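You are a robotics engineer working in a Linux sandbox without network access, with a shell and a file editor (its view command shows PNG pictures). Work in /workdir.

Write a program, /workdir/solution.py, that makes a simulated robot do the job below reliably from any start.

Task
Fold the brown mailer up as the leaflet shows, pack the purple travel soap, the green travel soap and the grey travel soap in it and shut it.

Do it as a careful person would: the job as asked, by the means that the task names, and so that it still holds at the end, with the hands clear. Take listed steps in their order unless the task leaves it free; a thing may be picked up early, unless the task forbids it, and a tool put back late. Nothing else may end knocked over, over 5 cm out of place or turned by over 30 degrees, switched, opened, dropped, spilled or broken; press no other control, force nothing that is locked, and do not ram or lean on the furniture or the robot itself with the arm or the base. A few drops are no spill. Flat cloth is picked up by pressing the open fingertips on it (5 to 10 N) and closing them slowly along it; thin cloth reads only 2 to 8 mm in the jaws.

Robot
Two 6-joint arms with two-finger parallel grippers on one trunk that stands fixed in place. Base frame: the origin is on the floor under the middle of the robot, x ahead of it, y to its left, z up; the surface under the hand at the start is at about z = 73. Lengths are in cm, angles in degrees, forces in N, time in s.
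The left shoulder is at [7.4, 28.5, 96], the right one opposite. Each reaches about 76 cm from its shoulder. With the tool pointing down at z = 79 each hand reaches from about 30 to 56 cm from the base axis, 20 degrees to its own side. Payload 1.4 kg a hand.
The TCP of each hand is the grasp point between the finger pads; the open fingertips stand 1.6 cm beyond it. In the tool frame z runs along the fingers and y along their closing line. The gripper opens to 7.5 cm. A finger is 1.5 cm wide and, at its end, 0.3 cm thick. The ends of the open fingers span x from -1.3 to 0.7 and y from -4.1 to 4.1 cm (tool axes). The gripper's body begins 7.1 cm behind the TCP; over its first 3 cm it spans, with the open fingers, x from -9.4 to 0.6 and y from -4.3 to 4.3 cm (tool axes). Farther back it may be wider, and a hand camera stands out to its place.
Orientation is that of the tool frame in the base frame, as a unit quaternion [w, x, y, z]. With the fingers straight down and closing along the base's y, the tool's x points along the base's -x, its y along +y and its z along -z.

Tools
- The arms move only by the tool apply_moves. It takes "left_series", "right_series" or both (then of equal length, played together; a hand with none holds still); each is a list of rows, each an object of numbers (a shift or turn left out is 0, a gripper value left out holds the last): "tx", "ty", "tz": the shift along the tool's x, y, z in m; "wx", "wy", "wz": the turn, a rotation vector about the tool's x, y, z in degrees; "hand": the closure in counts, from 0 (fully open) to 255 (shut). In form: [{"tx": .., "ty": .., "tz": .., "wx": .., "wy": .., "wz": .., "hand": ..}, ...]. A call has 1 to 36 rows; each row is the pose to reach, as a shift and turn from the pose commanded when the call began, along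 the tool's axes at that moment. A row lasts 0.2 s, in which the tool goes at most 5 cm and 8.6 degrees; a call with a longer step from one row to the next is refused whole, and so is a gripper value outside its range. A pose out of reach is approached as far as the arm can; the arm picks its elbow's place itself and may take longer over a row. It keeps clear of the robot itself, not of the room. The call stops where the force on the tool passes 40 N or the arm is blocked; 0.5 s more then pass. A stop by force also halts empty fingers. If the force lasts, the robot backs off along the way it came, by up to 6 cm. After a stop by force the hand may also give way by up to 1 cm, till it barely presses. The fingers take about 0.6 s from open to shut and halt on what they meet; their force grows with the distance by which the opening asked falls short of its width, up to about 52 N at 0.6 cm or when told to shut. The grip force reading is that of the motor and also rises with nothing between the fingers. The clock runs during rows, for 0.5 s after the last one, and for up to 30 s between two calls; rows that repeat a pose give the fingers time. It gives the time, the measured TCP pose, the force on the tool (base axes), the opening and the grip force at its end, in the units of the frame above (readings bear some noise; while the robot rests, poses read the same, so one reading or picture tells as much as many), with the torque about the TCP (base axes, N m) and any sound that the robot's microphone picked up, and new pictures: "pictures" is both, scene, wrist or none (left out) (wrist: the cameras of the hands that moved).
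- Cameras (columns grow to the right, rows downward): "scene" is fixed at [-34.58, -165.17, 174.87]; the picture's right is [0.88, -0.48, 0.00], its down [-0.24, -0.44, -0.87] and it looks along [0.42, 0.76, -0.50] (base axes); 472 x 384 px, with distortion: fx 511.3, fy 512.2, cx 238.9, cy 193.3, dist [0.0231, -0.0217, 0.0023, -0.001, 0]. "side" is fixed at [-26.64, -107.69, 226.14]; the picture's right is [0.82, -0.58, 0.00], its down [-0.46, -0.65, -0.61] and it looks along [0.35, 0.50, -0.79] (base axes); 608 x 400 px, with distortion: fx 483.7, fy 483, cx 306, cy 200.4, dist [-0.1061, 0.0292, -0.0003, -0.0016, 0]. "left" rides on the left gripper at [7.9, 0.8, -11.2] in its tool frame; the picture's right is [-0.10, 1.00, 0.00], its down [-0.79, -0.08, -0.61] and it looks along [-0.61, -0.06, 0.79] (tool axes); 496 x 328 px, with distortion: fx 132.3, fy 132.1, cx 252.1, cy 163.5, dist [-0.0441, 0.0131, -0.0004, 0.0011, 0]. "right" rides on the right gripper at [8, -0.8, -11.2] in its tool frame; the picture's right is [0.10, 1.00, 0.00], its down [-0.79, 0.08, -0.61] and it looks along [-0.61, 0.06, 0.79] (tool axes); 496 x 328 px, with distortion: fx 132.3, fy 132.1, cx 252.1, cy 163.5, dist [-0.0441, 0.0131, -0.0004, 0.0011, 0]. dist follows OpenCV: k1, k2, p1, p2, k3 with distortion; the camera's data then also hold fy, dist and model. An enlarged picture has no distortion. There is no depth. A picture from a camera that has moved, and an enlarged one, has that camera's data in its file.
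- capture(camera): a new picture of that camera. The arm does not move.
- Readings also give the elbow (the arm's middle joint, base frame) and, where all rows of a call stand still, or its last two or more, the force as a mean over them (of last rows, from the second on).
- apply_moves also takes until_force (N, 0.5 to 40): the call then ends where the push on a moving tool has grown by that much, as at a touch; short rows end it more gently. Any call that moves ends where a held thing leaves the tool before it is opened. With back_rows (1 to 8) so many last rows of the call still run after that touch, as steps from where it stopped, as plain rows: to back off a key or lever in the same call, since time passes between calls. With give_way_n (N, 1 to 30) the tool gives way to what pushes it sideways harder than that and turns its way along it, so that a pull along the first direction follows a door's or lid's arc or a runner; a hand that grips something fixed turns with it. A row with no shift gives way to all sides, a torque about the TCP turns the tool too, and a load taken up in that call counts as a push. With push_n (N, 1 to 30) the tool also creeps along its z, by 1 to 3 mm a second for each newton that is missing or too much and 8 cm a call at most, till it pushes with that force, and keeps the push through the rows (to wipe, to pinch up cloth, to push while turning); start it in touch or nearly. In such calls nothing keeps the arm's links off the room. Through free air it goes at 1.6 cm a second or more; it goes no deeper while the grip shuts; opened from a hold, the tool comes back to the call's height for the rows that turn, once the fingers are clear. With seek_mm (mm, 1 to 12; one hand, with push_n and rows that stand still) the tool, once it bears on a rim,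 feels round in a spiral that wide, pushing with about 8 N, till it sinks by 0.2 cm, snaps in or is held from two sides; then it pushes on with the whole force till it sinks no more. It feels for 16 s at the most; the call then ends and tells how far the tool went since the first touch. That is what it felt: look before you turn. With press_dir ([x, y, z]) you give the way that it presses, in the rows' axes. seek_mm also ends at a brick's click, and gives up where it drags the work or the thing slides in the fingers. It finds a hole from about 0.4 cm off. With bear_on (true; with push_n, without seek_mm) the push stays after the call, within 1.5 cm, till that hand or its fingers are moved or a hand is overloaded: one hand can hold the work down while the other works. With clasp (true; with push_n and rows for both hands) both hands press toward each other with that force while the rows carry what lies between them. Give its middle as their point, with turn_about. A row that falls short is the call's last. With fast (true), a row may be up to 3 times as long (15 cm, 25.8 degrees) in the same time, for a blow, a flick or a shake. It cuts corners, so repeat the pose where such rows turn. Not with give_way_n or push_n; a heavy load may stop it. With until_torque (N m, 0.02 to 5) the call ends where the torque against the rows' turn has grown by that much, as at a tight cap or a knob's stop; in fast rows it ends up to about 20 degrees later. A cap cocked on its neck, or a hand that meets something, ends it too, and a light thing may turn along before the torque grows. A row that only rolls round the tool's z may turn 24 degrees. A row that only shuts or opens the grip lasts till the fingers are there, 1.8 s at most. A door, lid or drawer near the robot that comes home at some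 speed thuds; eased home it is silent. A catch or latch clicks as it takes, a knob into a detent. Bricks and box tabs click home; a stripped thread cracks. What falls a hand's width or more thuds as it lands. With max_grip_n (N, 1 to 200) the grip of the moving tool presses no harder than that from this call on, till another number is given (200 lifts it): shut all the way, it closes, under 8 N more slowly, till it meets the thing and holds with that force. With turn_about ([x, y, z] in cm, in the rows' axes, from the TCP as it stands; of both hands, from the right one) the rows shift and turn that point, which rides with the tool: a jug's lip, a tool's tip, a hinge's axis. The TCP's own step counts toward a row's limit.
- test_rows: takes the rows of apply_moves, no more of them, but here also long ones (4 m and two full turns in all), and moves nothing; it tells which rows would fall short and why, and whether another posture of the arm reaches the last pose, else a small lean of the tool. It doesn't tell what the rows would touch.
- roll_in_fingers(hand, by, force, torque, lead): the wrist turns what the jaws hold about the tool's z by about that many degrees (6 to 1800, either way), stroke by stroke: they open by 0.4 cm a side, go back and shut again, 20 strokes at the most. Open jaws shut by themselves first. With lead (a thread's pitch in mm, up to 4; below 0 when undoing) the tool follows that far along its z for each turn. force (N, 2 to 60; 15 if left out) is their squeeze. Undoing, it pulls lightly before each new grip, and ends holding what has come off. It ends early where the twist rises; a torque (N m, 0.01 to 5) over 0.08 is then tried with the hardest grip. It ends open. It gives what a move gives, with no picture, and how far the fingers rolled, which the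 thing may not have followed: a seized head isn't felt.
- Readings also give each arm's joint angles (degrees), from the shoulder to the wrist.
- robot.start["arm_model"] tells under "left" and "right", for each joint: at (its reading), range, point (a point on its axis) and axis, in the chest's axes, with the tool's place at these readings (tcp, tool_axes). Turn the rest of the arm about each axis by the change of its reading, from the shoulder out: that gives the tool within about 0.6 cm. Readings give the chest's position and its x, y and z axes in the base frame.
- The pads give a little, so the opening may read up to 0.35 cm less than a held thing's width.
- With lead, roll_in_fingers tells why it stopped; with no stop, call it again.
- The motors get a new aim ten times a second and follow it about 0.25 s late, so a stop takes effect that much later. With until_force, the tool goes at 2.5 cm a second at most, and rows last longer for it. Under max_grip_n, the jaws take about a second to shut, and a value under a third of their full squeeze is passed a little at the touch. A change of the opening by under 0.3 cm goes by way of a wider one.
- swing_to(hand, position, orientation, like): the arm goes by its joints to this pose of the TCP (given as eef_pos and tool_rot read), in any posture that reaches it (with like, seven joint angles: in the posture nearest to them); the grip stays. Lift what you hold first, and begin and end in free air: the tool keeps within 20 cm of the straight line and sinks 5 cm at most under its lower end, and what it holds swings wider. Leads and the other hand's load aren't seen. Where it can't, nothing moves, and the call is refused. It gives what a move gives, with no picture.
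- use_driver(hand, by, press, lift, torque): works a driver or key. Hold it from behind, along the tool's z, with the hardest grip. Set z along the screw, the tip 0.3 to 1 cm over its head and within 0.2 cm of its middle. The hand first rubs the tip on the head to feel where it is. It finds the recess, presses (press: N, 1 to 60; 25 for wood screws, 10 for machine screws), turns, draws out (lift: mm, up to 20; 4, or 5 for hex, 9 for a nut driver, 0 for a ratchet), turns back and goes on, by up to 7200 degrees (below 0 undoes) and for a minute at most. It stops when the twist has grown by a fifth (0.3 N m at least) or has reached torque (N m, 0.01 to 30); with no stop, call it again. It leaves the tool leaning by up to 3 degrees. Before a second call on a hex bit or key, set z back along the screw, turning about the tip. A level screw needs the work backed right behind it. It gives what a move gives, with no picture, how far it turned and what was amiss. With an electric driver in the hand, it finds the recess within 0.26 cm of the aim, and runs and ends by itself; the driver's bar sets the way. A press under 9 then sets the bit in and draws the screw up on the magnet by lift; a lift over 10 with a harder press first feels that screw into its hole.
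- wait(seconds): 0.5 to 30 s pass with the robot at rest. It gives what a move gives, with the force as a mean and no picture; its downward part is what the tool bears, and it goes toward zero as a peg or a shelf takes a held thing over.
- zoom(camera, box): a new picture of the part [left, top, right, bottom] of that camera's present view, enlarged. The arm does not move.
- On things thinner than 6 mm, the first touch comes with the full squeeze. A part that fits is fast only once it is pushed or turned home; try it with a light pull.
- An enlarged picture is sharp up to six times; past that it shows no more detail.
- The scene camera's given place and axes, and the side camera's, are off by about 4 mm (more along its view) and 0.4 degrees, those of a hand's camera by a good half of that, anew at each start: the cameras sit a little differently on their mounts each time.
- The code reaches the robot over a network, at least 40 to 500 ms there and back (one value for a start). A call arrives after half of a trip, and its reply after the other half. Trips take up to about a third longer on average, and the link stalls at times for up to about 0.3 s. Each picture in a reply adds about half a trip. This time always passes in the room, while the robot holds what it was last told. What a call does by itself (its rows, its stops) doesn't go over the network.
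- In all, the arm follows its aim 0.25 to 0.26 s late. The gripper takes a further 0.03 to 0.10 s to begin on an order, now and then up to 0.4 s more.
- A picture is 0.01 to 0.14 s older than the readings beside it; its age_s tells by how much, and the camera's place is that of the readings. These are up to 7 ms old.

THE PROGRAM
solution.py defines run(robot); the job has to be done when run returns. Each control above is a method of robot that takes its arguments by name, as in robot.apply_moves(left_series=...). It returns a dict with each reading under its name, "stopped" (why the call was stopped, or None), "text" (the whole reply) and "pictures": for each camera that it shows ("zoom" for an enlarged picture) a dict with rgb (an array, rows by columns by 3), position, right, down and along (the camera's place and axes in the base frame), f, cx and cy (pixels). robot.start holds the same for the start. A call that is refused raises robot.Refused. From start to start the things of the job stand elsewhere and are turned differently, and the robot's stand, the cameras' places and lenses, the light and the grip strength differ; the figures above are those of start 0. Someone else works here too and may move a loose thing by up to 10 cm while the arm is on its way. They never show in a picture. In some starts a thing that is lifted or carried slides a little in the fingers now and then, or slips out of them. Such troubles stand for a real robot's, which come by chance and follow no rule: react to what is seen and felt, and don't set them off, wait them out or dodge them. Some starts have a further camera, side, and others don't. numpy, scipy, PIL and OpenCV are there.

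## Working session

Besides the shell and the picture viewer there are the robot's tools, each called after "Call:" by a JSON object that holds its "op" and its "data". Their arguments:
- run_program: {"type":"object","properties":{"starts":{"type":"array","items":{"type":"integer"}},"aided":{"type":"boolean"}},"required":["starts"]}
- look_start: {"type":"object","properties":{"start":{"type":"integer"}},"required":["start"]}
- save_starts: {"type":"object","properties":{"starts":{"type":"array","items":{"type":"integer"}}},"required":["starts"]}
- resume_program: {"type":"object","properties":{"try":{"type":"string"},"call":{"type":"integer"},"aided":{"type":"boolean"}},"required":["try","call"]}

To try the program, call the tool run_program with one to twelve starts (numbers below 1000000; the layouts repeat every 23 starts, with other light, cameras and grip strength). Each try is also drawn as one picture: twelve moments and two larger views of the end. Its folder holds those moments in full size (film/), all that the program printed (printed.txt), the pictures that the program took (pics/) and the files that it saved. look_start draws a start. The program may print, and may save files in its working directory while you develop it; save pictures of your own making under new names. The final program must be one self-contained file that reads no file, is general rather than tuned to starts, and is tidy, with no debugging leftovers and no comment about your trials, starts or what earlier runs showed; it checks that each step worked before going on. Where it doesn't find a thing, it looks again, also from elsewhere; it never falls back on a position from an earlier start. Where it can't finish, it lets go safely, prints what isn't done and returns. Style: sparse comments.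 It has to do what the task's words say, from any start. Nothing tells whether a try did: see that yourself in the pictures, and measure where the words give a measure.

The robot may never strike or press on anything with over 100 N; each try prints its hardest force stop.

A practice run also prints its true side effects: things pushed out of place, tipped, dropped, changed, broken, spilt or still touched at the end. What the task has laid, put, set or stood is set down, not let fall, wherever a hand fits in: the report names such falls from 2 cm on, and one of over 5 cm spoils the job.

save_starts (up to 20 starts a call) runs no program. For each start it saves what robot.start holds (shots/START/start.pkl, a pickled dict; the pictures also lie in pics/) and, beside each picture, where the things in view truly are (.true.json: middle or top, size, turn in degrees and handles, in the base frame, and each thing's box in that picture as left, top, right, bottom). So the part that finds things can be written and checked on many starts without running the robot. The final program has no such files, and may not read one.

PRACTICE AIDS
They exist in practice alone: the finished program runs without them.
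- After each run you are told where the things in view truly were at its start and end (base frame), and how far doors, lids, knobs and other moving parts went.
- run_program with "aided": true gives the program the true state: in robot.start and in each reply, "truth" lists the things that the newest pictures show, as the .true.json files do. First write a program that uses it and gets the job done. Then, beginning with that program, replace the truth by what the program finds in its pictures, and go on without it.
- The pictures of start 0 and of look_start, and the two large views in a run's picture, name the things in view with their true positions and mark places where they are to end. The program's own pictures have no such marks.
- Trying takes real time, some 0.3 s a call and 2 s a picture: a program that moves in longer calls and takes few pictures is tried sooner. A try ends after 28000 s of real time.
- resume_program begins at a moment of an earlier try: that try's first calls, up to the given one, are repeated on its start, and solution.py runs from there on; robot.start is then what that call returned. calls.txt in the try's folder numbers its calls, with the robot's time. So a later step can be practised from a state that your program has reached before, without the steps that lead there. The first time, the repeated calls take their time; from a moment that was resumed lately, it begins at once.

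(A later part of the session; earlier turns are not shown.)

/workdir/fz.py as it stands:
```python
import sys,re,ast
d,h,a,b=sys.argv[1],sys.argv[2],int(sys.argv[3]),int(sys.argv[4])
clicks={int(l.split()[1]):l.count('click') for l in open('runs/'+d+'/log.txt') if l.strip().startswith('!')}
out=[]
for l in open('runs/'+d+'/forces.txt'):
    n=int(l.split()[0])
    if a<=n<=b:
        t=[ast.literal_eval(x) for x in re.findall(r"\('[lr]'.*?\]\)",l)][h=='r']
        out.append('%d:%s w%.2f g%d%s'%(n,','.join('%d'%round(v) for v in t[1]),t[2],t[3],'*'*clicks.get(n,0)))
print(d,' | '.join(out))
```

```bash
cd /workdir; cat src/h_job.py
```

```text
from g_lid import *

WALLS = {'back': 5, 'lid': 5, 'front': 5}
OUTERS = {**WALLS, 'outerR': 5, 'outerL': 5}


class Job(Closer):
    """The steps of the leaflet. Each checks its result, and can be begun anew with both hands free."""

    def measure(self, *folds):
        self.look(1.5, {**WALLS, **dict.fromkeys(folds, 10)})

    def insist(self, step, name, least, also=(), wish=0):
        """Repeats a fold till the pictures show that it stands at that angle at least; for the wish, only once."""
        for attempt in range(4):
            if self.sight.angles[name] > max(least, wish * (attempt < 2)):
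                return
            if attempt == 3:
                raise Trouble('the fold "%s" springs back too far' % name)
            step(attempt)
            self.measure(name, *also)

    def put_aside(self, kind, keep_off):
        """One move of a soap toward a place off these outlines; without any, toward an easy grasp."""
        side = self.soap_side(kind)
        for place, slides in self.soap_places(kind, keep_off):
            if slides:
                self.slide_soap(kind, place)
                return True
            if self.soap_grasp(side, self.soaps[kind]) is not None:
                break
        return False

    def clear_table(self, goal):
        lanes = [hull([[x, y] for x in (31, goal[0, 3] + 9) for y in (-40, 40)]), disc(goal[:3, 3], 27), disc(np.array([41, 0]), 28)]
        for _ in range(12):
            keep_off = self.sweep(goal) + lanes
            in_way = [kind for kind, soap in self.soaps.items()
                      if distance(keep_off, np.vstack([soap_outline(soap), soap[:2, 3]])).min() < 0.8]
            if not in_way:
                return
            if not any(self.put_aside(kind, keep_off) for kind in sorted(in_way, key=lambda k: -abs(self.soaps[k][1, 3]))):
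                break
        raise Trouble('the soaps could not be put out of the way')

    def drag_into_place(self):
        goal = self.work_place()
        for strokes in range(12):
            self.clear_table(goal)
            if max(np.divide(gap(self.sight.box, goal), [2, 5])) < max(1, strokes / 4) and self.flat_room(self.sight.box) > 1:
                return
            self.drag_blank(self.next_stroke(self.sight.box, goal))
        raise Trouble('the blank could not be laid out')

    def lay_out(self):
        self.drag_into_place()
        self.check_soaps()
        self.clear_table(self.work_place())

    def start_front(self):
        if self.sight.angles['front'] < 12 and max(np.divide(gap(self.sight.box, self.work_place()), [3.5, 8])) > 1:
            self.drag_into_place()
        self.insist(lambda attempt: self.lift_front((10, 8, 11)[attempt]), 'front', 25)

    def raise_back(self):
        def fold(_):
            self.start_front()
            self.under_lid()
            self.sight.angles['front'] -= 5
            azimuth = 75 - heading(self.sight.box)
            attitudes = {angle: (azimuth, dip, 90) for angle, dip in ((45, 17), (95, 20), (120, 35), (148, 50))}
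            self.bend('right', self.wall_stage(1, 1, 1, attitudes), np.linspace(44, 148, 10), 12)
            self.unhold()
            self.lead(1, [[3, 18, 9]], (azimuth, 25, 90))
            self.sight.angles.update(back=79, lid=-12)
            self.park('left')
        self.insist(fold, 'back', 64)

    def raise_front(self):
        def finish(attempt):
            self.bend_front(3.7, (150, 62, -32), 146 + 3 * attempt, 12)
            self.park('left')
        self.insist(lambda _: self.bend_front(0, (180, 60, 0), 105, 1), 'front', 45)
        self.insist(finish, 'front', 78, ['ear_fL', 'ear_fR'])

    def take(self, k, dip=65, force=6, x=41):
        """Grips the front wall, unless this hand has it already, and brings the box in front of the robot."""
        if not self.gripped:
            self.grip_front(k, dip)
            self.shift_box(on_table(x, -k, -90), force)
            self.look(1.5, WALLS)

    def fold_ears(self, k):
        def fold(wall):
            self.take(-k)
            self.fold_ear(k, wall)
        for wall, name in ((-1, 'ear_f'), (1, 'ear_b')):
            self.insist(lambda _: fold(wall), name + LETTER[k], 58)

    def ears_left(self):
        self.fold_ears(-1)
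        self.hand_over()

    def ears_right(self):
        self.fold_ears(1)

    def hand_over(self):
        if self.gripped:
            side = self.gripped[0]
            self.let_go()
            self.park(side)
            self.look(1.0, WALLS)

    def fold_outer(self, k, dip):
        def fold(_):
            self.take(-k, dip)
            self.under_side(k)
            self.raise_side(k)
            self.leave_side(k)
        self.insist(fold, 'outer' + LETTER[k], 25)

    def outer_right(self):
        self.fold_outer(1, 65)
        self.hand_over()

    def outer_left(self):
        self.fold_outer(-1, 78)
        if self.gripped:
            self.let_go()
        self.look(1.0, OUTERS)

    def lock_left(self):
        """The ears prop the double wall up unless their walls stand upright. So the right hand sets the back wall upright,
        the left hand pinches it fast in the double wall, and the right hand goes on to hold the front wall."""
        for attempt in range(4):
            self.pinch_back_ear(1)
            if attempt:
                brace = self.brace
                self.bear_on_side(-1, 0, 1.8)
                self.brace = brace
            self.right_back_wall()
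            if not attempt:
                self.look(1.0, OUTERS)
                self.roll_side(-1)
            for _ in range(3):
                self.look(1.0, WALLS)
                if self.sight.angles['back'] > 87:
                    break
                self.right_back_wall()
            self.clamp_side(-1)
            self.jaws('right', 3)
            self.move('right', [pose(8 * UP) @ self.command['right']])
            self.look(1.0, {**WALLS, 'outerR': 5})
            if self.sight.angles['back'] < 86 and attempt < 2:
                continue
            self.grip_front(1, 72, 6)
            if not self.seat_side(-1) and attempt == 3:
                self.free_side(-1)
                raise Trouble('the left wall did not lock')
            self.let_go()
            self.look(1.0, {**WALLS, 'outerR': 5})
            if -1 in self.locked:
                return

    def lock_right(self):
        self.roll_side(1)
        for _ in range(4):
            self.clamp_side(1)
            if self.seat_side(1):
                break
        self.sight.angles['front'] = 89
        self.free_side(1)

    def lock_sides(self):
        if not self.locked:
            self.lock_left()
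            self.lock_right()
            self.free_side(-1)
        elif 1 not in self.locked:
            self.grip_front(-1, 72, 6.5)
            self.shift_box(self.sight.box, 6)
            self.lock_right()
        self.park('right')
        self.hand_over()
        self.measure('outerR', 'outerL')
        if len(self.locked) < 2 or min(self.sight.angles['outerR'], self.sight.angles['outerL']) < 80:
            raise Trouble('a side wall did not lock')

    def pack_soaps(self):
        for _ in range(16):
            if not self.soaps:
                self.park_both()
                self.look(1.0, WALLS)
                return
            kind = min(self.soaps, key=lambda k: (self.soap_side(k), self.soaps[k][0, 3]))
            side = self.soap_side(kind)
            if abs(self.where(other(side))[1, 3]) < 25:
                self.park(other(side))
            if self.soap_grasp(side, self.soaps[kind]) is None:
                self.put_aside(kind, [])
            else:
                self.pack(kind)
        raise Trouble('the soaps could not be packed')

    def fold_wings(self):
        def fold(k, attempt):
            self.take(-k, 65, 5, 40 + k)
            self.fold_wing(k, 171, (0.5 * (k > 0), 1, 5)[attempt])
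            self.park(SIDE_OF[k])
            self.let_go()
            self.park(SIDE_OF[-k])
        for k in (1, -1):
            self.insist(lambda attempt: fold(k, attempt), 'wing' + LETTER[k], 78, wish=84.5)

    def fold_tuck(self):
        self.insist(lambda attempt: self.crease_tuck(1, 100 + 8 * attempt), 'tuck', 35, wish=46)

    def shut(self):
        def lead_down(_):
            if self.sight.angles['lid'] > 20:
                raise Trouble('the lid is half shut')
            if self.squeeze_tuck(1):
                self.lower_lid(1)
            self.park('right')
            self.wait(5)
        self.insist(lead_down, 'lid', 76, ['tuck'])

    def free_hands(self):
        holders = [SIDE_OF[k] for k in self.locked] + list(self.gripped or ())[:1]
        self.gripped = None
        for side in sorted(SIDES, key=holders.count):
            try:
                self.withdraw(side)
            except Trouble:
                pass
        self.park_both()

    def recover(self, folds):
        self.free_hands()
        if self.table is not None:
            self.measure(*folds)

    STEPS = {
        'survey': (), 'lay_out': (), 'start_front': ('front',), 'raise_back': ('front', 'back'),
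        'raise_front': ('front', 'ear_fL', 'ear_fR'), 'ears_left': ('front', 'ear_fL', 'ear_bL'), 'ears_right': ('ear_fR', 'ear_bR'),
        'outer_right': ('outerR',), 'outer_left': ('outerL',), 'lock_sides': ('back', 'outerR', 'outerL'),
        'pack_soaps': (), 'fold_wings': ('wingR', 'wingL'), 'fold_tuck': ('tuck',), 'shut': ('lid', 'tuck'),
    }

    def perform(self, name):
        for attempt in range(4):
            try:
                if attempt:
                    self.recover(self.STEPS[name])
                return getattr(self, name)()
            except Exception as trouble:
                self.report(name, trouble)
                if attempt == 3:
                    raise

    def report(self, name, trouble):
        print('%s: %s' % (name.replace('_', ' '), trouble))

    def give_up(self):
        try:
            self.free_hands()
        except Exception as trouble:
            self.report('letting go', trouble)


def run(robot):
    job = Job(robot)
    todo = list(job.STEPS)
    try:
        while todo:
            job.perform(todo[0])
            del todo[0]
    except Exception:
        job.give_up()
        print('Not done:', ', '.join(todo).replace('_', ' '))
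    else:
        print('The mailer is folded, packed and shut.')
```

```bash
cd /workdir; ls runs/103_start59 runs/103_start59/snaps runs/103_start59/film | head -80; cat src/x_lab.py; grep -n "next fold_tuck" -A14 runs/103_start59/log.txt | cut -c1-330;  grep -n "next fold_tuck" -A8 runs/103_start50/log.txt | cut -c1-330; grep -n "next fold_tuck" -A16 runs/103_start48/log.txt | cut -c1-330
```

```text
runs/103_start59:
calls.txt
ears_left.pkl
ears_right.pkl
film
film.png
fold_tuck.pkl
fold_wings.pkl
forces.txt
lay_out.pkl
lock_sides.pkl
log.txt
looks
outer_left.pkl
outer_right.pkl
pack_soaps.pkl
pics
printed.txt
raise_back.pkl
raise_front.pkl
shut.pkl
snaps
solution.py
start_front.pkl
survey.pkl

runs/103_start59/film:
00_0s.png
01_34s.png
02_60s.png
03_106s.png
04_150s.png
05_220s.png
06_281s.png
07_393s.png
08_542s.png
09_712s.png
10_793s.png
11_917s.png

runs/103_start59/snaps:
0011.png
0063.png
0098.png
0132.png
0173.png
0207.png
0236.png
0253.png
0279.png
0285.png
0291.png
0293.png
0295.png
0300.png
0302.png
0304.png
0306.png
0318.png
0320.png
0322.png
0324.png
0333.png
0335.png
0337.png
0339.png
0341.png
0343.png
0345.png
0347.png
0349.png
0351.png
0353.png
0355.png
0358.png
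0414.png
0460.png
0485.png
0491.png
0493.png
import pickle,json,os,traceback
from h_job import *
from x_dev import say,true_angles,true_base,SHORT
from c_vis0 import true_box
DRY=os.environ.get('DRY')
class Counted:
    def __init__(s,robot,n=0): s.r=robot;s.n=n;s.start=robot.start;s.Refused=robot.Refused;s.truth={};s.base=None;s.soaps=[];s.last=robot.start
    def __getattr__(s,k):
        f=getattr(s.r,k)
        def g(**kw):
            s.n+=1;r=f(**kw)
            extra=[l for l in r['text'].split('\n') if l and not l.startswith(('t:','stops so far','left_','right_','chest','head pan','left joints allow','right joints allow'))]
            if k!='zoom' and k!='capture' and (extra or r['stopped']): say('   !',s.n,k,' | '.join(extra) or r['stopped'])
            s.last=r
            if k!='zoom' and k!='capture':
                with open('forces.txt','a') as o: print(s.n,k,r['t'],*[(h[0],r[h+'_ft_force'],r[h+'_gripper_width'],r[h+'_grip_force'],np.round(r[h+'_joint angles']).astype(int).tolist()) for h in SIDES],file=o)
            if r.get('truth'):
                s.truth.update(true_angles(r));s.base=true_base(r) or s.base
                s.soaps=[t for t in r['truth'] if t['name']=='travel soap'] or s.soaps
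            return r
        return g
def save(job,name):
    r=job.robot;job.robot=None
    pickle.dump((r.n,job),open(name+'.pkl','wb'));job.robot=r
    say('== next',name,r.n,'t',job.reply['t'])
def restore(robot,path):
    n,job=pickle.load(open('/workdir/runs/'+path+'.pkl','rb'));job.robot=Counted(robot,n);job.__class__=Job;job.clicks=0
    if DRY: robot.T=dict(job.command);robot.w=dict(job.opening);job.reply=robot.reply()
    return job
def write(job,v,tag):
    os.makedirs('snaps',exist_ok=True)
    im=v.picture['rgb'].copy();cv2.putText(im,'%d %s'%(job.robot.n,tag),(4,18),0,0.6,(255,255,0),1,cv2.LINE_AA)
    cv2.imwrite('snaps/%04d.png'%job.robot.n,im[...,::-1])
def snap(job,tag,cam=None,at=(0,3,4),size=50,keys=None):
    r=job.robot;r.truth={};r.base=None
    P=apply(job.sight.box,np.array(at)+np.array([[1,0,0],[-1,0,0],[0,1,0],[0,-1,0],[0,0,.6],[0,0,-.3]])*size*0.4)
    if cam is None:
        def seen(n):
            L=copy(job.lenses[n]);L.spheres=np.vstack([job.spheres(s) for s in SIDES]);return L.clear(spread(job.sight.frames(),*PATCHES)).mean()
        cam=max(job.fixed,key=seen)
    v=job.picture(cam,P)
    if v is not None: write(job,v,tag)
    b=r.base
    say('#',r.n,tag,b and (b[0][:2],b[1],b[2]),{k:round(v) for k,v in r.truth.items() if abs(v)>1.5 and (not keys or k in keys)})
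def tipinfo(job,side,tip=TIP):
    B=job.sight.box
    return 'tip',apply(inv(B)@job.where(side),tip).round(2),'F',(B[:3,:3].T@job.arms[side].exerted(job.command[side],job.reading(side),tip)).round(1),'w',job.width(side)
CAM=dict(at=(0,3,4),size=46);LOUD=dict(mark=True,note=True)
def _mark(job,tag,side=None,tip=TIP):
    if LOUD['mark']:
        snap(job,tag,**CAM)
        if side: say('     ',*tipinfo(job,side,tip))
Rig.mark=Folder.mark=_mark
Rig.note=Folder.note=lambda j,*a: LOUD['note'] and say('     ',*a)
def closeup(job,side,tag,tip,size=9,keys=None):
    r=job.robot;r.truth={}
    v=job.picture(side,apply(job.where(side),np.array(tip)+np.array([[1,0,0],[-1,0,0],[0,1,0],[0,-1,0]])*size*0.2));write(job,v,tag)
    say('#',r.n,tag,{k:round(v) for k,v in r.truth.items() if abs(v)>0.6 and (not keys or k in keys)},*tipinfo(job,side,tip),job.reply[side+'_grip_force'])
Folder.closeup=lambda j,*a,**k: LOUD.get('close') and closeup(j,*a,**k)
_look=Rig.look
def look(job,slide=1.0,doubts={},*a,**k):
    if DRY: return None
    r=job.robot;r.truth={};r.base=None;n=r.n
    f=_look(job,slide,doubts,*a,**k);S=job.sight;b=r.base
    say('  look',n,S.box[:2,3].round(1),round(heading(S.box)),'true',b and (b[0][:2],b[1]),'%.2f'%f.share,' '.join('%s %d/%s'%(k,round(S.angles[k]),round(r.truth[k]) if k in r.truth else '?') for k in HINGES if doubts.get(k,0)>=10 or abs(S.angles[k]-r.truth.get(k,S.angles[k]))>5 or k in ('front','back')))
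    if os.environ.get('KEEP') or LOUD.get('keep'):
        os.makedirs('looks',exist_ok=True);pickle.dump(([(v.name,v.picture,v.reading,v.spheres,v.tint) for v,_ in f.jitters],job.before,slide,doubts,dict(r.truth),b),open('looks/%04d.pkl'%n,'wb'))
    return f
def look2(job,*a,**k):
    import copy as C;job.before=C.deepcopy(job.sight)
    try: return look(job,*a,**k)
    finally: job.before=None
Rig.look=look2
_las=Mover.look_at_soap
def las(job,side,kind):
    if DRY: return 0
    d=_las(job,side,kind);F=job.soaps[kind];t=min(job.robot.soaps,key=lambda t:np.linalg.norm(F[:3,3]-t['centre']),default=None)
    say('  soap',job.robot.n,kind,'off %.1f'%d,F[:2,3].round(1),round(heading(F)),'true',t and (t['centre'],t['yaw']));return d
Mover.look_at_soap=las
def _report(j,name,e):
    say('TROUBLE',name,j.robot.n,repr(e),[f.name for f in traceback.extract_tb(e.__traceback__)][1:]);snap(j,'trouble',**CAM)
    if LOUD.get('stop'): raise e
Job.report=_report
def play(robot,path=None,until=None,first=None,loud=()):
    j=restore(robot,path) if path else Job(Counted(robot))
    if not hasattr(j,'locked'): j.locked=set() if j.sight.angles['outerR']<80 else {1,-1}
    names=list(Job.STEPS);first=first or (path.split('/')[1] if path else names[0])
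    for name in names[names.index(first):]:
        save(j,name)
        if name==until: break
        LOUD.update(mark=name in loud,note=name in loud)
        try: j.perform(name)
        except Exception as e: say('GIVEN UP',repr(e));LOUD.get('stop') or j.give_up();break
        if not LOUD['mark']: snap(j,name,keys=['-'] if name!='shut' else None,**CAM)
    else: LOUD['mark']=True;j.mark('end');say('DONE',j.robot.n,j.reply['t'])
    return j
118:== next fold_tuck 460 t 799.8
119-  look 469 [40.2 -1.2] -88 true ([40.8, -0.9], -87.0) 0.91 front 88/89 back 90/89 tuck 35/35
120-   ! 477 apply_moves right hand out of reach, approached as far as the arm can: row 17 (row 17: the arm would meet the robot's body; short by 0.4 cm and 1.0 degrees)
121-  look 481 [42.7 -4.3] -94 true ([43.5, -4.0], -93.0) 0.91 front 87/89 back 84/? tuck 46/46
122-# 485 fold_tuck ([43.5, -4.0], -93.0, 0) {}
123-== next shut 485 t 854.3
124-      lag -0.05 extra -0.1
125-# 491 squeeze 56 ([43.5, -4.0], -93.0, 0) {'tuck': 65, 'lid': 7, 'wingR': 91, 'wingL': 86, 'topR': 89, 'back': 84, 'topL': 88, 'ear_bR': 89, 'innerR': 90, 'ear_bL': 89, 'front': 89}
126-      tip [-0.05  1.64 20.4 ] F [ 0.1 -0.4 -0.7] w 7.51
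127-      lag -0.11 extra -0.2
128-# 493 squeeze 66 ([43.5, -4.0], -93.0, 0) {'tuck': 79, 'lid': 13, 'wingR': 91, 'wingL': 86, 'topR': 89, 'back': 87, 'topL': 88, 'front': 89, 'innerR': 90, 'ear_bR': 90, 'outerR': 90}
129-      tip [-0.03 -0.95 18.35] F [ 0.2 -0.5 -1.4] w 7.51
130-      lag -0.19 extra -0.6
131-# 495 squeeze 88 ([43.5, -4.0], -93.0, 0) {'tuck': 100, 'lid': 17, 'wingR': 91, 'wingL': 86, 'topR': 89, 'back': 88, 'topL': 88, 'front': 89, 'innerR': 90, 'ear_bR': 90, 'outerR': 90}
132-      tip [ 0.03 -1.53 15.91] F [ 0.   0.2 -2.6] w 7.51
120:== next fold_tuck 485 t 795.6
121-  look 494 [40.7 -0.6] -91 true ([40.3, -0.8], -92.0) 0.94 front 88/88 back 87/86 tuck 53/53
122-# 498 fold_tuck ([40.3, -0.8], -92.0, 0) {}
123-== next shut 498 t 823.3
124-      lag 0.21 extra 0.2
125-# 503 squeeze 61 ([40.3, -0.8], -92.0, 0) {'tuck': 66, 'lid': -2, 'wingR': 93, 'wingL': 85, 'back': 86, 'topR': 89, 'topL': 90, 'ear_bR': 89, 'innerR': 90, 'ear_bL': 89, 'outerR': 90}
126-      tip [-0.07  3.02 20.77] F [ 0.3 -0.9 -0.4] w 7.5
127-      lag -0.04 extra 0.2
128-# 505 squeeze 69 ([40.3, -0.8], -92.0, 0) {'tuck': 77, 'lid': 7, 'wingR': 93, 'wingL': 85, 'topR': 89, 'back': 86, 'topL': 90, 'ear_bR': 89, 'innerR': 90, 'front': 88, 'outerR': 90}
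231:== next fold_tuck 714 t 1184.6
232-   ! 719 apply_moves right hand out of reach, approached as far as the arm can: row 19 (row 19: the arm would meet the robot's body; short by 1.1 cm and 2.0 degrees)
233-  look 723 [42.6 -1.1] -86 true ([42.9, -0.9], -86.0) 0.89 front 90/90 back 91/91 tuck 12/12
234-   ! 732 apply_moves right hand out of reach, approached as far as the arm can: row 10 (row 10: the arm would meet the robot's body; short by 1.1 cm and 2.0 degrees)
235-   ! 736 apply_moves heard: thud, thud
236-TROUBLE fold_tuck 743 Trouble('the mailer does not look as it should') ['fold_tuck', 'insist', 'measure', 'look2', 'look', 'look']
237-# 744 trouble ([22.7, -26.3], -121.0, 0) {}
238-   ! 747 apply_moves right hand out of reach, approached as far as the arm can: row 9 (row 9: joint 4 at its end (1 is at the shoulder); short by 2.0 cm and 2.0 degrees)
239-   ! 748 apply_moves right hand out of reach, approached as far as the arm can: row 1 (row 1: joint 4 at its end (1 is at the shoulder); short by 1.3 cm and 1.0 degrees)
240-TROUBLE fold_tuck 759 Trouble('the mailer does not look as it should') ['recover', 'measure', 'look2', 'look', 'look']
241-# 760 trouble ([22.7, -26.3], -121.0, 0) {}
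242-TROUBLE fold_tuck 773 Trouble('the mailer does not look as it should') ['recover', 'measure', 'look2', 'look', 'look']
243-# 774 trouble ([22.7, -26.3], -121.0, 0) {}
244-TROUBLE fold_tuck 787 Trouble('the mailer does not look as it should') ['recover', 'measure', 'look2', 'look', 'look']
245-# 788 trouble ([22.7, -26.3], -121.0, 0) {}
246-GIVEN UP Trouble('the mailer does not look as it should')
```

```bash
cd /workdir; cat src/e_motion.py
```

```text
from d_table import *

TIP = np.array([0.15, 0.0, 1.5])
OPEN = 7.5
LOAD = np.array([[x, y, 1.2, 1.2] for x in (-4.6, 0, 2.6) for y in (-1.5, 1.5)])


class Trouble(Exception):
    pass


def other(side):
    return SIDES[side == 'left']


def tip_at(point, R, tip=TIP):
    return pose(np.asarray(point, float) - R @ tip, R)


class Rig:
    """Moves the arms, in true coordinates, and looks."""

    def __init__(self, robot):
        self.robot = robot
        self.arms = {s: Arm(robot.start, s) for s in SIDES}
        self.sight = Sight(self.arms)
        self.command = {s: read_pose(robot.start, s) for s in SIDES}
        self.opening = {s: OPEN for s in SIDES}
        self.grip_limit = {s: 200 for s in SIDES}
        self.reply = robot.start
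        self.lenses = {}
        self.lenses = {name: self.view(name, picture) for name, picture in robot.start['pictures'].items()}
        self.fixed = [name for name in self.lenses if name not in SIDES]
        self.table, self.stands, self.soaps = None, [], {}
        self.adrift, self.locked, self.clicks = set(), set(), 0
        self.carrying = self.gripped = None
        self.packed = []
        self.random = np.random.default_rng(0)

    def listen(self, reply):
        self.clicks += reply['text'].count('click')
        return reply

    def reading(self, side):
        return read_pose(self.reply, side)

    def width(self, side):
        return self.reply[side + '_gripper_width']

    def where(self, side):
        return self.sight.true(side, self.reading(side))

    def spheres(self, side):
        return arm_spheres(self.arms[side], self.where(side), self.width(side))[0]

    def aim(self, side, T, force=None, tip=TIP, most=MOST_GIVE):
        T = self.sight.aim(side, T)
        return self.arms[side].within(T if force is None else self.arms[side].pressing(T, tip, force, most))

    def play(self, plans, again=1, **options):
        """plans: for each hand, rows of (command, opening). Tells whether all of them ran as asked.
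        again: how often to go on, slowly, after a stop by force."""
        count = len(next(iter(plans.values())))
        for first in range(0, count, 36):
            series = {}
            for side, rows in plans.items():
                series[side + '_series'] = []
                for T, opening in rows[first:first + 36]:
                    D = inv(self.command[side]) @ T
                    values = np.r_[D[:3, 3] / 100, rotvec(D[:3, :3]), np.clip(255 * (1 - opening / OPEN), 0, 255)]
                    series[side + '_series'].append(dict(zip(('tx', 'ty', 'tz', 'wx', 'wy', 'wz', 'hand'), values.tolist())))
            try:
                self.reply = self.listen(self.robot.apply_moves(**series, **options))
            except self.robot.Refused as refusal:
                raise Trouble(str(refusal))
            for side, rows in plans.items():
                self.command[side], self.opening[side] = rows[first:first + 36][-1]
            stopped = self.reply['stopped'] or ''
            rest = {s: plans.get(s, [(self.command[s], self.opening[s])] * count) for s in SIDES}
            if 'now the measured' in self.reply['text']:
                self.command = {side: self.reading(side) for side in SIDES}
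            row, hit = re.search(r'row (\d+)', stopped), bool(re.search('force|blocked', stopped))
            if row and (again if hit else 'left the tool' in stopped and self.carrying is None):
                rest = {s: list(zip(*rows[first + int(row[1]) - 1:])) for s, rows in rest.items()}
                return self.together({s: r[0] for s, r in rest.items()}, {s: r[1] for s, r in rest.items()}, 1.0 if hit else 4.6,
                                     again=again - hit, **options)
            if stopped or 'out of reach' in self.reply['text']:
                self.adrift.update(SIDES)
                if hit:
                    raise Trouble(stopped)
                return False
        return True

    def anchor(self, side):
        """In free air, after a call that ended early: makes sure of the pose that the robot holds as commanded."""
        T = self.reading(side)
        try:
            self.reply = self.robot.swing_to(hand=side, position=T[:3, 3].tolist(), orientation=list(self.reply[side + '_tool_rot']),
                                             like=list(self.reply[side + '_joint angles']))
        except self.robot.Refused:
            pass
        self.command[side] = T
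        self.adrift.discard(side)

    def together(self, commands, openings={}, speed=1.5, **options):
        """Leads each hand through its commands, all in step; speed: cm in a row."""
        plans = {side: [(self.command[side], self.opening[side])] for side in commands}
        for i in range(len(next(iter(commands.values())))):
            gaps = [gap(plans[side][-1][0], commands[side][i]) for side in plans]
            count = 1 + int(max(max(far / speed, angle / min(8, 5 * speed)) for far, angle in gaps))
            for side, rows in plans.items():
                last, was = rows[-1]
                opening = openings[side][i] if side in openings else was
                rows += [(blend(last, commands[side][i], s), was + s * (opening - was)) for s in np.arange(1, count + 1) / count]
        return self.play({side: rows[1:] for side, rows in plans.items()}, **options)

    def move(self, side, commands, opening=None, speed=1.5, grip=None, **options):
        if grip is not None and grip != self.grip_limit[side]:
            options['max_grip_n'] = self.grip_limit[side] = grip
        return self.together({side: commands}, {} if opening is None else {side: np.broadcast_to(opening, len(commands))}, speed, **options)

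    def jaws(self, side, opening, grip=200):
        return self.move(side, [self.command[side]], opening, grip=grip)

    def settle(self, side, T, within=0.12):
        """Goes straight to T and takes out what friction leaves."""
        goal = self.aim(side, T)
        self.move(side, [goal])
        for _ in range(3):
            miss = goal[:3, 3] - self.reading(side)[:3, 3]
            if np.linalg.norm(miss) < within or np.linalg.norm(miss) > 1.0:
                break
            self.move(side, [pose(miss) @ self.command[side]])

    def wait(self, seconds):
        self.reply = self.listen(self.robot.wait(seconds=seconds))

    def elbow_room(self, side, T):
        """How far the command for this pose keeps from the joints' limits and from the robot's body; 4 is ample."""
        S, margin = arm_spheres(self.arms[side], self.sight.aim(side, T), OPEN)
        return min(margin / 3, block_distance(S[:-3], *SHELF).min() - 1.5, 4)

    def room_check(self, side, width):
        """A function that gives the clearances (cm) of this arm, at a pose, to everything known."""
        panels = [(F, p[3], apply(F, [*p[3].mean(0), 0])) for F, p in zip(self.sight.frames(), PANELS.values())
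                  if apply(F, np.pad(p[3], ((0, 0), (0, 1))))[:, 2].max() > TABLE + 0.4]
        neighbour = self.spheres(other(side))
        prisms = [(outline, 32) for outline in self.stands] + [(soap_outline(F), SOAP[2]) for F in self.soaps.values()]

        def clearances(T):
            S, margin = arm_spheres(self.arms[side], T, width)
            if self.carrying is not None:
                S = np.vstack([np.column_stack([apply(T, LOAD[:, :3]), LOAD[:, 3]]), S])
            card = 9.0
            for F, outline, middle in panels:
                close = S[np.linalg.norm(S[:, :3] - middle, axis=1) - S[:, 3] < 14]
                card = min(card, panel_distance(close, F, outline).min(initial=9))
            things = [prism_distance(S, *prism) for prism in prisms]
            return np.array([margin / 2, np.min(S[:, 2] - S[:, 3]) - TABLE - CARD, block_distance(S[:-3], *SHELF).min(),
                             mutual_distance(S, neighbour), card, min(things, default=9)])
        return clearances

    def route(self, side, goal, width):
        """A clear way by the joints from where the hand is to the goal, as poses."""
        arm, start = self.arms[side], self.where(side)
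        clearances = self.room_check(side, width)
        ends = [(T, clearances(T)) for T in (start, goal)]
        q0, q1 = arm.solve(start)[0], arm.solve(goal)[0]
        if ends[1][1][0] < 0:
            raise Trouble('the %s hand cannot reach its place' % side)

        def at(q):
            return arm.bent(start, q - q0)

        def free(T):
            need = np.min([c - 0.25 + 0.2 * max(0, np.dot(gap(T, E), [1, 0.2]) - 1) for E, c in ends] + [[1.8, 1.8, 3, 3, 1.8, 1.8]], 0)
            return np.all(clearances(T) > need)

        def steps(a, b):
            count = 1 + int(np.max(abs(b - a) * [1.0, 0.9, 0.7, 0.45, 0.35, 0.25]) / 1.6)
            return [a + s * (b - a) for s in np.arange(1, count + 1) / count]

        def joined(a, b):
            qs = steps(a, b)
            return all(free(at(q)) for q in qs[2::4] + qs[0::4] + qs[1::2])

        def exits(T, q):
            found, home = [q], unit((arm.base - T[:3, 3]) * [1, 1, 0])
            for shift in (6 * UP, -6 * T[:3, 2], 12 * UP, 10 * UP - 6 * T[:3, 2], 20 * UP, 4 * UP + 6 * home, 10 * UP + 12 * home):
                r, margin, _ = arm.solve(pose(shift) @ T)
                if margin > 2 and joined(q, r):
                    found.append(r)
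            return found

        def ways():
            yield [q0, q1]
            outs, ins = exits(start, q0), exits(goal, q1)
            for a, b in sorted(((a, b) for a in outs for b in ins), key=lambda p: np.abs(np.r_[p[0] - q0, p[1] - q1]).sum()):
                yield [q0, a, b, q1]
            for i in range(150):
                a, b = outs[self.random.integers(len(outs))], ins[self.random.integers(len(ins))]
                via = np.clip((a + b) / 2 + self.random.normal(0, 10 + i / 5, 6), arm.range[:, 0] + 5, arm.range[:, 1] - 5)
                if np.allclose(arm.solve(at(via))[0], via, atol=0.5) and free(at(via)):
                    yield [q0, a, via, b, q1]

        for way in ways():
            legs = list(zip(way, way[1:]))
            if all(joined(a, b) for a, b in (legs[1:-1] or legs)):
                return [at(q) for a, b in legs if np.any(a != b) for q in steps(a, b)[::-2][::-1]] or [goal]
        raise Trouble('no clear way for the %s hand' % side)

    def travel(self, side, goal, opening=None):
        opening = self.opening[side] if opening is None else opening
        if side in self.adrift:
            self.anchor(side)
        if opening < self.opening[side]:
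            self.jaws(side, opening)
            if self.width(side) > opening + 0.12 and self.reply[side + '_grip_force'] > 20:
                raise Trouble('the %s hand has caught something' % side)
        way = self.route(side, goal, self.width(side))
        if not self.move(side, [self.aim(side, T) for T in way], speed=4.5, again=0):
            raise Trouble('the %s arm was stopped on its way' % side)
        if opening > self.opening[side]:
            self.jaws(side, opening)

    def view(self, name, picture):
        view = View(name, picture, self.reading(name) if name in SIDES else None, np.vstack([self.spheres(s) for s in SIDES]),
                    self.lenses[name].tint if self.lenses else None)
        view.jitter = self.sight.local.get(name, view.jitter)
        self.sight.place(view)
        return view

    def capture(self, name):
        return self.view(name, self.robot.capture(camera=name)['pictures'][name])

    def picture(self, name, points):
        """An enlarged picture of the part of that camera's view that holds the points."""
        lens = copy(self.lenses[name])
        low, high = np.zeros(2), lens.size
        if name in SIDES:
            lens.pose = self.where(name) @ inv(lens.reading) @ lens.given
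            low, high = np.array([70, 0]), np.array([lens.size[0] - 70, 0.68 * lens.size[1]])
        uv = lens.project(points[lens.shows(points)])
        if len(uv) < 3:
            return None
        a, b = np.clip(uv.min(0) - 8, low, high), np.clip(uv.max(0) + 8, low, high)
        half = np.max(np.maximum((b - a) / lens.size, 1 / 6)) * lens.size / 2
        middle = np.clip((a + b) / 2, half, lens.size - half)
        reply = self.listen(self.robot.zoom(camera=name, box=np.r_[middle - half, middle + half].round().astype(int).tolist()))
        return self.view(name, reply['pictures']['zoom'])

    def pictures(self, names, points):
        return [v for v in (self.picture(n, points) for n in names) if v]

    def look(self, slide=1.0, doubts={}, names=('left', 'right', 'scene')):
        """Measures the mailer anew. Where it isn't as expected, it is looked for all over the table."""
        views = self.pictures(names, spread(self.sight.frames(), EDGE_POINTS, EDGE_OWNER))
        fit = self.sight.fit(views, slide, doubts)
        folded = [hinge for hinge, doubt in doubts.items() if doubt >= 10]
        if folded:
            for hinge in folded:
                fit.angles[hinge] = self.sight.scan(views, fit, hinge)
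            doubts = {**doubts, **dict.fromkeys(folded, 2)}
            self.sight.angles.update({hinge: fit.angles[hinge] for hinge in folded})
            fit = self.sight.fit(views, slide, doubts)
        if fit.share < 0.55:
            views += [self.capture(name) for name in self.lenses]
            fit = max((self.sight.fit(views, 2.0, doubts, box) for box in (None, self.sight.search(views))), key=lambda f: f.good)
            if fit.share < 0.4:
                raise Trouble('the mailer does not look as it should')
        self.sight.accept(fit)
        return fit
```

```bash
cd /workdir; python3 fz.py 103_start59 r 460 482; python3 fz.py 103_start50 r 485 495; python3 fz.py 103_start54 r 477 499;  python3 fz.py 103_start48 r 714 737; python3 fz.py 103_start51 r 543 553; for s in 59 50 48 54 61 51 53 56 60; do grep -B2 "next fold_tuck" runs/103_start$s/log.txt | head -1| cut -c1-200; done; awk '$1>=461 && $1<=481' runs/103_start59/forces.txt | sed -E "s/\('l'.*\) \('r'/R/" | cut -c1-150; awk '$1>=486 && $1<=494' runs/103_start50/forces.txt | sed -E "s/\('l'.*\) \('r'/R/" | cut -c1-150
```

```text
103_start59 461:-1,-1,-1 w3.53 g0 | 462:-1,-1,-1 w7.51 g0 | 463:0,0,1 w7.51 g0 | 464:-1,-1,-1 w4.54 g0 | 465:-1,-2,6 w0.23 g24 | 466:0,-1,5 w0.23 g24 | 467:-3,-1,-2 w0.23 g24 | 468:0,0,0 w4.03 g0 | 469:-1,0,-1 w4.03 g0 | 473:2,1,0 w4.03 g0 | 474:1,0,0 w7.51 g0 | 475:-1,-1,1 w7.51 g0 | 476:-1,0,0 w5.40 g0 | 477:5,0,24 w0.50 g23 | 478:4,1,25 w0.54 g23 | 479:0,0,-4 w0.25 g21 | 480:0,0,-2 w3.94 g0 | 481:1,1,1 w3.94 g0
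103_start50 486:-3,-2,-1 w3.54 g0 | 487:0,-1,-1 w7.50 g0 | 488:2,2,1 w7.50 g0 | 489:-2,-1,1 w2.36 g0 | 490:0,1,5 w0.24 g22 | 491:1,-1,5 w0.24 g22 | 492:0,-1,0 w0.24 g22 | 493:-1,0,1 w4.05 g0 | 494:0,0,-2 w4.05 g0
103_start54 478:-3,-2,-2 w3.53 g0 | 479:0,-1,1 w7.49 g0 | 480:1,1,1 w7.49 g0 | 481:2,1,1 w3.93 g0 | 482:-2,0,4 w0.23 g23 | 483:-1,-1,6 w0.23 g23 | 484:-3,0,-1 w0.23 g23 | 485:0,-1,0 w4.06 g0 | 486:0,-1,0 w4.06 g0 | 490:1,0,1 w4.06 g0 | 491:0,0,0 w7.49 g0 | 492:-1,1,0 w7.49 g0 | 493:2,0,0 w5.41 g0 | 494:4,-2,29 w1.12 g22 | 495:4,0,27 w1.12 g22 | 496:-2,0,-4 w0.26 g24 | 497:0,0,-1 w4.06 g0 | 498:0,0,-2 w4.06 g0
103_start48 715:-2,-2,0 w3.54 g0 | 716:-1,-1,0 w7.50 g0 | 717:-1,0,0 w7.50 g0 | 718:0,0,-1 w3.90 g0 | 719:0,1,4 w0.42 g23 | 720:-1,1,4 w0.39 g23 | 721:-1,0,0 w0.24 g20 | 722:0,0,0 w3.96 g0 | 723:2,1,0 w3.96 g0 | 727:0,-1,0 w3.96 g0 | 728:0,0,1 w3.96 g0 | 729:0,0,0 w7.44 g0 | 730:-1,0,2 w7.44 g0 | 731:0,0,-1 w5.34 g0 | 732:-1,0,1 w0.54 g12 | 733:0,1,3 w0.33 g22 | 734:0,-1,-4 w0.24 g19 | 735:-1,0,-1 w3.96 g0 | 736:1,0,-1 w3.96 g0
103_start51 544:-5,-2,-2 w3.54 g0 | 545:0,0,0 w7.50 g0 | 546:0,-1,0 w7.50 g0 | 547:4,1,1 w4.20 g0 | 548:0,-1,5 w0.24 g19 | 549:0,-1,5 w0.24 g19 | 550:-2,-1,1 w0.24 g19 | 551:-1,0,1 w3.96 g0 | 552:1,0,1 w3.96 g0
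  look 456 [39.5 -0.8] -90 true ([40.2, -0.5], -90.0) 0.92 front 87/? back 90/? wingL 87/86
  look 481 [39.6 -1. ] -91 true ([39.2, -1.3], -91.0) 0.95 front 87/? back 86/? wingL 86/85
  look 710 [39.  -0.4] -89 true ([39.2, -0.2], -89.0) 0.89 front 88/? back 92/? wingL 89/88
  look 473 [39.  -1.2] -91 true ([38.5, -1.1], -91.0) 0.93 front 88/? back 87/? wingL 88/87
  look 500 [39.8 -1.1] -90 true ([39.9, -0.9], -91.0) 0.96 front 88/? back 90/? wingL 87/86
  look 539 [39.9 -1. ] -91 true ([39.2, -0.4], -91.0) 0.92 front 87/? back 87/? wingL 86/86
  look 455 [39.5 -0.7] -91 true ([40.9, -1.0], -91.0) 0.87 front 88/? back 89/? wingL 90/88
  look 489 [39.7 -1.1] -91 true ([39.0, -1.3], -92.0) 0.92 front 88/? back 87/? wingL 87/87
  look 475 [39.9 -0.9] -91 true ([39.6, -0.8], -91.0) 0.92 front 87/? back 88/? wingL 89/87
461 apply_moves 806.1 R, [-1.2, -0.7, -1.1], 3.53, 0.3, [28, 23, 0, 78, 44, 62, -58])
462 apply_moves 807.2 R, [-0.9, -1.1, -0.7], 7.51, 0.1, [28, 23, 0, 78, 44, 62, -58])
463 apply_moves 808.5 R, [0.3, -0.1, 0.8], 7.51, 0.0, [28, 26, 0, 82, 36, 62, -58])
464 apply_moves 810.7 R, [-1.0, -1.4, -0.8], 4.54, 0.1, [29, 23, 0, 89, 32, 63, -57])
465 apply_moves 814.9 R, [-0.7, -2.4, 5.9], 0.23, 24.4, [44, 34, 0, 150, -93, 93, -84])
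466 wait 822.5 R, [-0.1, -1.4, 5.0], 0.23, 24.8, [44, 34, 0, 150, -93, 93, -84])
467 apply_moves 825.4 R, [-3.0, -1.0, -1.8], 0.23, 24.2, [35, 9, 0, 121, -2, 76, -61])
468 apply_moves 826.4 R, [-0.4, 0.2, 0.0], 4.03, 0.0, [35, 9, 0, 120, -3, 76, -61])
469 apply_moves 828.1 R, [-0.7, -0.1, -1.2], 4.03, 0.1, [39, -2, 0, 120, 8, 79, -58])
473 apply_moves 831.2 R, [1.8, 1.0, 0.5], 4.03, 0.0, [40, -4, 0, 128, -3, 80, -62])
474 apply_moves 832.2 R, [1.2, 0.0, 0.0], 7.51, 0.1, [40, -4, 0, 128, -3, 79, -62])
475 apply_moves 833.5 R, [-1.4, -1.3, 1.1], 7.51, 0.1, [36, 4, 0, 129, -11, 77, -64])
476 apply_moves 835.0 R, [-0.9, -0.5, 0.3], 5.4, 0.0, [37, 4, 0, 129, -12, 77, -64])
477 apply_moves 839.6 R, [4.7, 0.5, 24.1], 0.5, 23.6, [43, 39, 0, 147, -95, 94, -92])
478 wait 847.2 R, [4.3, 1.1, 24.9], 0.54, 23.9, [43, 40, 0, 147, -95, 94, -92])
479 apply_moves 851.7 R, [-0.2, -0.1, -4.5], 0.25, 21.8, [34, -13, 0, 144, -23, 80, -62])
480 apply_moves 852.7 R, [0.5, -0.1, -1.7], 3.94, 0.1, [34, -13, 0, 144, -26, 80, -62])
481 apply_moves 854.3 R, [0.7, 0.6, 0.6], 3.94, 0.1, [42, -29, 0, 144, -14, 88, -60])
486 apply_moves 801.6 R, [-2.9, -1.5, -1.2], 3.54, 0.1, [25, 27, 0, 71, 53, 60, -62])
487 apply_moves 802.8 R, [-0.5, -0.9, -0.6], 7.5, 0.2, [25, 27, 0, 71, 53, 60, -62])
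488 apply_moves 804.0 R, [1.5, 1.5, 0.7], 7.5, 0.1, [25, 30, 0, 77, 44, 59, -63])
489 apply_moves 806.7 R, [-1.6, -0.7, 0.8], 2.36, 0.0, [26, 26, 0, 84, 39, 60, -62])
490 apply_moves 810.3 R, [0.1, 0.6, 4.9], 0.24, 22.2, [40, 34, 0, 147, -84, 91, -88])
491 wait 817.9 R, [0.7, -0.6, 4.9], 0.24, 22.1, [40, 34, 0, 147, -84, 91, -88])
492 apply_moves 820.7 R, [0.0, -0.8, 0.3], 0.24, 22.2, [32, 11, 0, 117, 3, 72, -66])
493 apply_moves 821.7 R, [-0.8, 0.4, 0.9], 4.05, 0.1, [32, 11, 0, 116, 4, 72, -66])
494 apply_moves 823.3 R, [0.5, -0.2, -1.5], 4.05, 0.1, [35, 2, 0, 115, 15, 75, -63])
```

```bash
cd /workdir; cat src/a_core.py | sed -n 60,173p; cat src/b_model.py
```

```text
def gap(A, B):
    return np.linalg.norm(A[:3, 3] - B[:3, 3]), np.linalg.norm(rotvec(A[:3, :3].T @ B[:3, :3]))


def axes(z, x):
    z = unit(z)
    x = unit(np.asarray(x, float) - z * np.dot(x, z))
    return np.column_stack([x, cross(z, x), z])


def read_pose(reply, side):
    w, x, y, z = reply[side + '_tool_rot']
    return pose(reply[side + '_eef_pos'], Rot.from_quat([x, y, z, w]).as_matrix())


class Arm:
    """Closed-form kinematics of one arm, from the model that the robot reports."""

    def __init__(self, start, side):
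        m = start['arm_model'][side]
        chest = pose(start['chest position'], np.array(start['chest axes']).T)
        pts = apply(chest, m['point'])
        ax = np.array(m['axis']) @ chest[:3, :3].T
        tool = chest @ pose(m['tcp'], np.array(m['tool_axes']).T)
        q = m['at']
        self.base = np.array([pts[0][0], pts[0][1], pts[1][2]])
        self.offset = np.linalg.norm((pts[1] - pts[0])[:2])
        self.upper = np.linalg.norm(pts[3] - pts[1])
        self.fore = np.linalg.norm(pts[4] - pts[3])
        wrist = pts[5] + unit(ax[5]) * np.dot(pts[6] - pts[5], unit(ax[5]))
        self.link = np.linalg.norm(wrist - pts[4])
        self.wrist = apply(inv(tool), wrist)
        f = pts[4] - pts[3]
        self.crank = q[1] + q[3] - np.degrees(np.arctan2(np.linalg.norm(f[:2]), f[2]))
        self.range = np.array([m['range'][i] for i in (0, 1, 3, 4, 5, 6)])
        self.usual = np.array([-30 * np.sign(self.base[1]), 35, 90, 35, 90, 0])

    def solve(self, T):
        """Joint angles, the margin to the nearest limit (degrees), and the joints' places."""
        w = apply(T, self.wrist)
        d = w - self.base
        yaw = np.arctan2(d[1], d[0])
        out = np.array([np.cos(yaw), np.sin(yaw), 0.0])
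        lat = np.array([-out[1], out[0], 0.0])
        z = T[:3, 2]
        side = np.degrees(np.arcsin(np.clip(z @ lat, -1, 1)))
        pitch = np.arctan2(z @ out, z[2]) % (2 * np.pi)
        along = out * np.sin(pitch) + UP * np.cos(pitch)
        k = cross(lat, along)
        roll = np.degrees(np.arctan2(-T[:3, 1] @ k, T[:3, 0] @ k))
        p4 = w - self.link * along
        shoulder = self.base + self.offset * out
        r, h = (p4 - shoulder) @ out, (p4 - shoulder)[2]
        span = np.hypot(r, h)
        c = (span ** 2 - self.upper ** 2 - self.fore ** 2) / (2 * self.upper * self.fore)
        bend = np.arccos(np.clip(c, -1, 1))
        a = np.arctan2(r, h) - np.arctan2(self.fore * np.sin(bend), self.upper + self.fore * np.cos(bend))
        q2, q3 = np.degrees(a), np.degrees(bend) + self.crank
        q = np.array([np.degrees(yaw), q2, q3, np.degrees(pitch) - q2 - q3, 90 - side, roll])
        margin = min(np.min(q - self.range[:, 0]), np.min(self.range[:, 1] - q),
                     (self.upper + self.fore - 0.5 - span) * 4)
        elbow = shoulder + self.upper * (out * np.sin(a) + UP * np.cos(a))
        return q, margin, np.array([shoulder, elbow, p4, w])

    def within(self, T):
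        """T, or a pose near it that keeps off the joints' limits and the arm's full stretch."""
        q, margin, _ = self.solve(T)
        if margin > 1:
            return T
        low = self.range[:, 0] + 1
        low[2] = self.crank + 12
        return self.bent(T, np.clip(q, low, self.range[:, 1] - 1) - q)

    def screws(self, T):
        """A point on each joint's axis, and that axis, with the tool at T."""
        q, _, (shoulder, elbow, p4, w) = self.solve(T)
        a = np.radians(q[0])
        lat = np.array([-np.sin(a), np.cos(a), 0.0])
        return [(self.base, UP), (shoulder, lat), (elbow, lat), (p4, lat),
                (w, cross(lat, unit(w - p4))), (w, T[:3, 2])]

    def bent(self, T, degrees):
        """The tool's pose after the joints have turned on from T by these angles."""
        for (p, a), d in list(zip(self.screws(T), degrees))[::-1]:
            T = turn(p, a, d) @ T
        return T

    def levers(self, T, point):
        return np.array([cross(a, apply(T, point) - p) / 100 for p, a in self.screws(T)])

    def pressing(self, T, point, force, most=MOST_GIVE):
        """The command under which the soft joints rest at T while that tool point exerts the force."""
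        give = np.degrees(self.levers(T, point) @ force / JOINT_STIFFNESS)
        return self.bent(T, give / max(1, *np.divide(gap(T, self.bent(T, give)), most)))

    def stiffness(self, T, point):
        """Newtons per centimetre by which that tool point is pushed aside."""
        levers = self.levers(T, point)
        return np.linalg.inv(100 * levers.T / JOINT_STIFFNESS @ levers)

    def exerted(self, command, T, point):
        """The force that the tool point exerts, from how far the joints stand off their command."""
        torque = np.radians(self.solve(command)[0] - self.solve(T)[0]) * JOINT_STIFFNESS
        return np.linalg.lstsq(self.levers(T, point) / JOINT_FRICTION[:, None], torque / JOINT_FRICTION, rcond=None)[0]

    def error_terms(self, T):
        """How offset, sag and gear error of each joint enter its true angle."""
        q, _, (shoulder, elbow, p4, w) = self.solve(T)
        masses = [(1.2, (shoulder + elbow) / 2), (1.0, (elbow + p4) / 2), (0.45, (p4 + w) / 2), (0.4, w),
                  (0.75, apply(T, [-4, 0, -9.5]))]
        load = [sum(m * 0.098 * cross(UP, c - p) @ a for m, c in masses[max(i - 1, 0):])
                for i, (p, a) in enumerate(self.screws(T))]
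        return np.hstack([np.eye(6), np.diag(load / np.array([1, 5, 5, 1, 1, 1])), np.diag(np.radians(q - self.usual))])
from a_core import *

# The blank in its own frame: x to the right, y towards the lid, z up from the table.
CARD = 0.3
HALF_OUTLINES = {
    'base': (None, None, [(10.33, -5.4), (10.33, 5.4)]),
    'front': ('base', (0, -5.4), [(10.0, -12.68), (10.0, -5.4)]),
    'back': ('base', (0, 5.4), [(10.0, 5.4), (10.0, 12.68)]),
    'lid': ('back', (0, 12.68), [(9.22, 12.68), (9.22, 23.18)]),
    'tuck': ('lid', (0, 23.18), [(8.72, 23.18), (8.72, 27.7), (8.55, 28.55), (8.05, 29.3), (7.3, 29.8), (6.4, 29.98)]),
}
SIDE_OUTLINES = {
    'outer': ('base', 10.33, [(10.33, -5.55), (17.63, -5.55), (17.63, 5.55), (10.33, 5.55)]),
    'top': ('outer', 17.63, [(17.63, -5.2), (18.33, -5.2), (18.33, 5.2), (17.63, 5.2)]),
    'inner': ('top', 18.33, [(18.33, -5.18), (25.45, -4.9), (25.45, 4.9), (18.33, 5.18)]),
    'ear_f': ('front', 10.0, [(10.0, -12.52), (12.5, -12.35), (14.95, -10.95), (14.95, -6.1), (14.55, -5.72), (10.0, -5.72)]),
    'ear_b': ('back', 10.0, [(10.0, 5.72), (14.55, 5.72), (14.95, 6.1), (14.95, 10.95), (12.5, 12.35), (10.0, 12.52)]),
    'wing': ('lid', 9.22, [(9.22, 13.0), (10.3, 13.2), (11.4, 13.7), (12.8, 14.7), (14.2, 16.0), (15.55, 17.5),
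                           (15.55, 20.35), (9.22, 22.6)]),
}
SIGN = {'R': 1, 'L': -1}


def build_panels():
    panels = {}
    for name, (parent, pivot, half) in HALF_OUTLINES.items():
        outline = half + [(-x, y) for x, y in half[::-1]]
        panels[name] = (parent, pivot and np.array([*pivot, CARD / 2]), pivot and unit([0, pivot[1], 0]), np.array(outline))
    for s, k in SIGN.items():
        for name, (parent, x, outline) in SIDE_OUTLINES.items():
            parent = parent + s if parent in SIDE_OUTLINES else parent
            outline = np.array(outline)[::k] * [k, 1]
            panels[name + s] = (parent, np.array([k * x, 0, CARD / 2]), np.array([k, 0.0, 0]), outline)
    return panels


PANELS = build_panels()
HINGES = [n for n in PANELS if n != 'base']
FLAT = {n: 0.0 for n in HINGES}


def panel_frames(angles):
    """For each panel, the transform from its place in the flat blank to its place when folded."""
    frames = {'base': np.eye(4)}
    for name in HINGES:
        parent, pivot, out, _ = PANELS[name]
        frames[name] = frames[parent] @ turn(pivot, np.cross(out, UP), angles[name])
    return frames


def beyond(outline, xy):
    """How far the points lie outside a convex outline."""
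    e = np.roll(outline, -1, 0) - outline
    n = np.column_stack([e[:, 1], -e[:, 0]]) / np.linalg.norm(e, axis=1)[:, None]
    return np.max(xy[..., :2] @ n.T - np.sum(outline * n, 1), axis=-1)


def inside(outline, xy, margin=0.0):
    return beyond(outline, xy) < margin


def distance(outlines, xy):
    return np.min([beyond(o, xy) for o in outlines] + [np.full(xy.shape[:-1], 99.0)], 0)


def hull(points):
    return cv2.convexHull(np.array(points, np.float32)[:, :2].copy())[:, 0].astype(float)


def disc(middle, radius):
    return hull([middle[:2] + radius * np.array([np.cos(a), np.sin(a)]) for a in np.arange(16) * np.pi / 8])


def footprints(frames):
    return [hull([apply(F, [x, y, z]) for x, y in p[3] for z in (0, CARD)]) for F, p in zip(frames, PANELS.values())]
```

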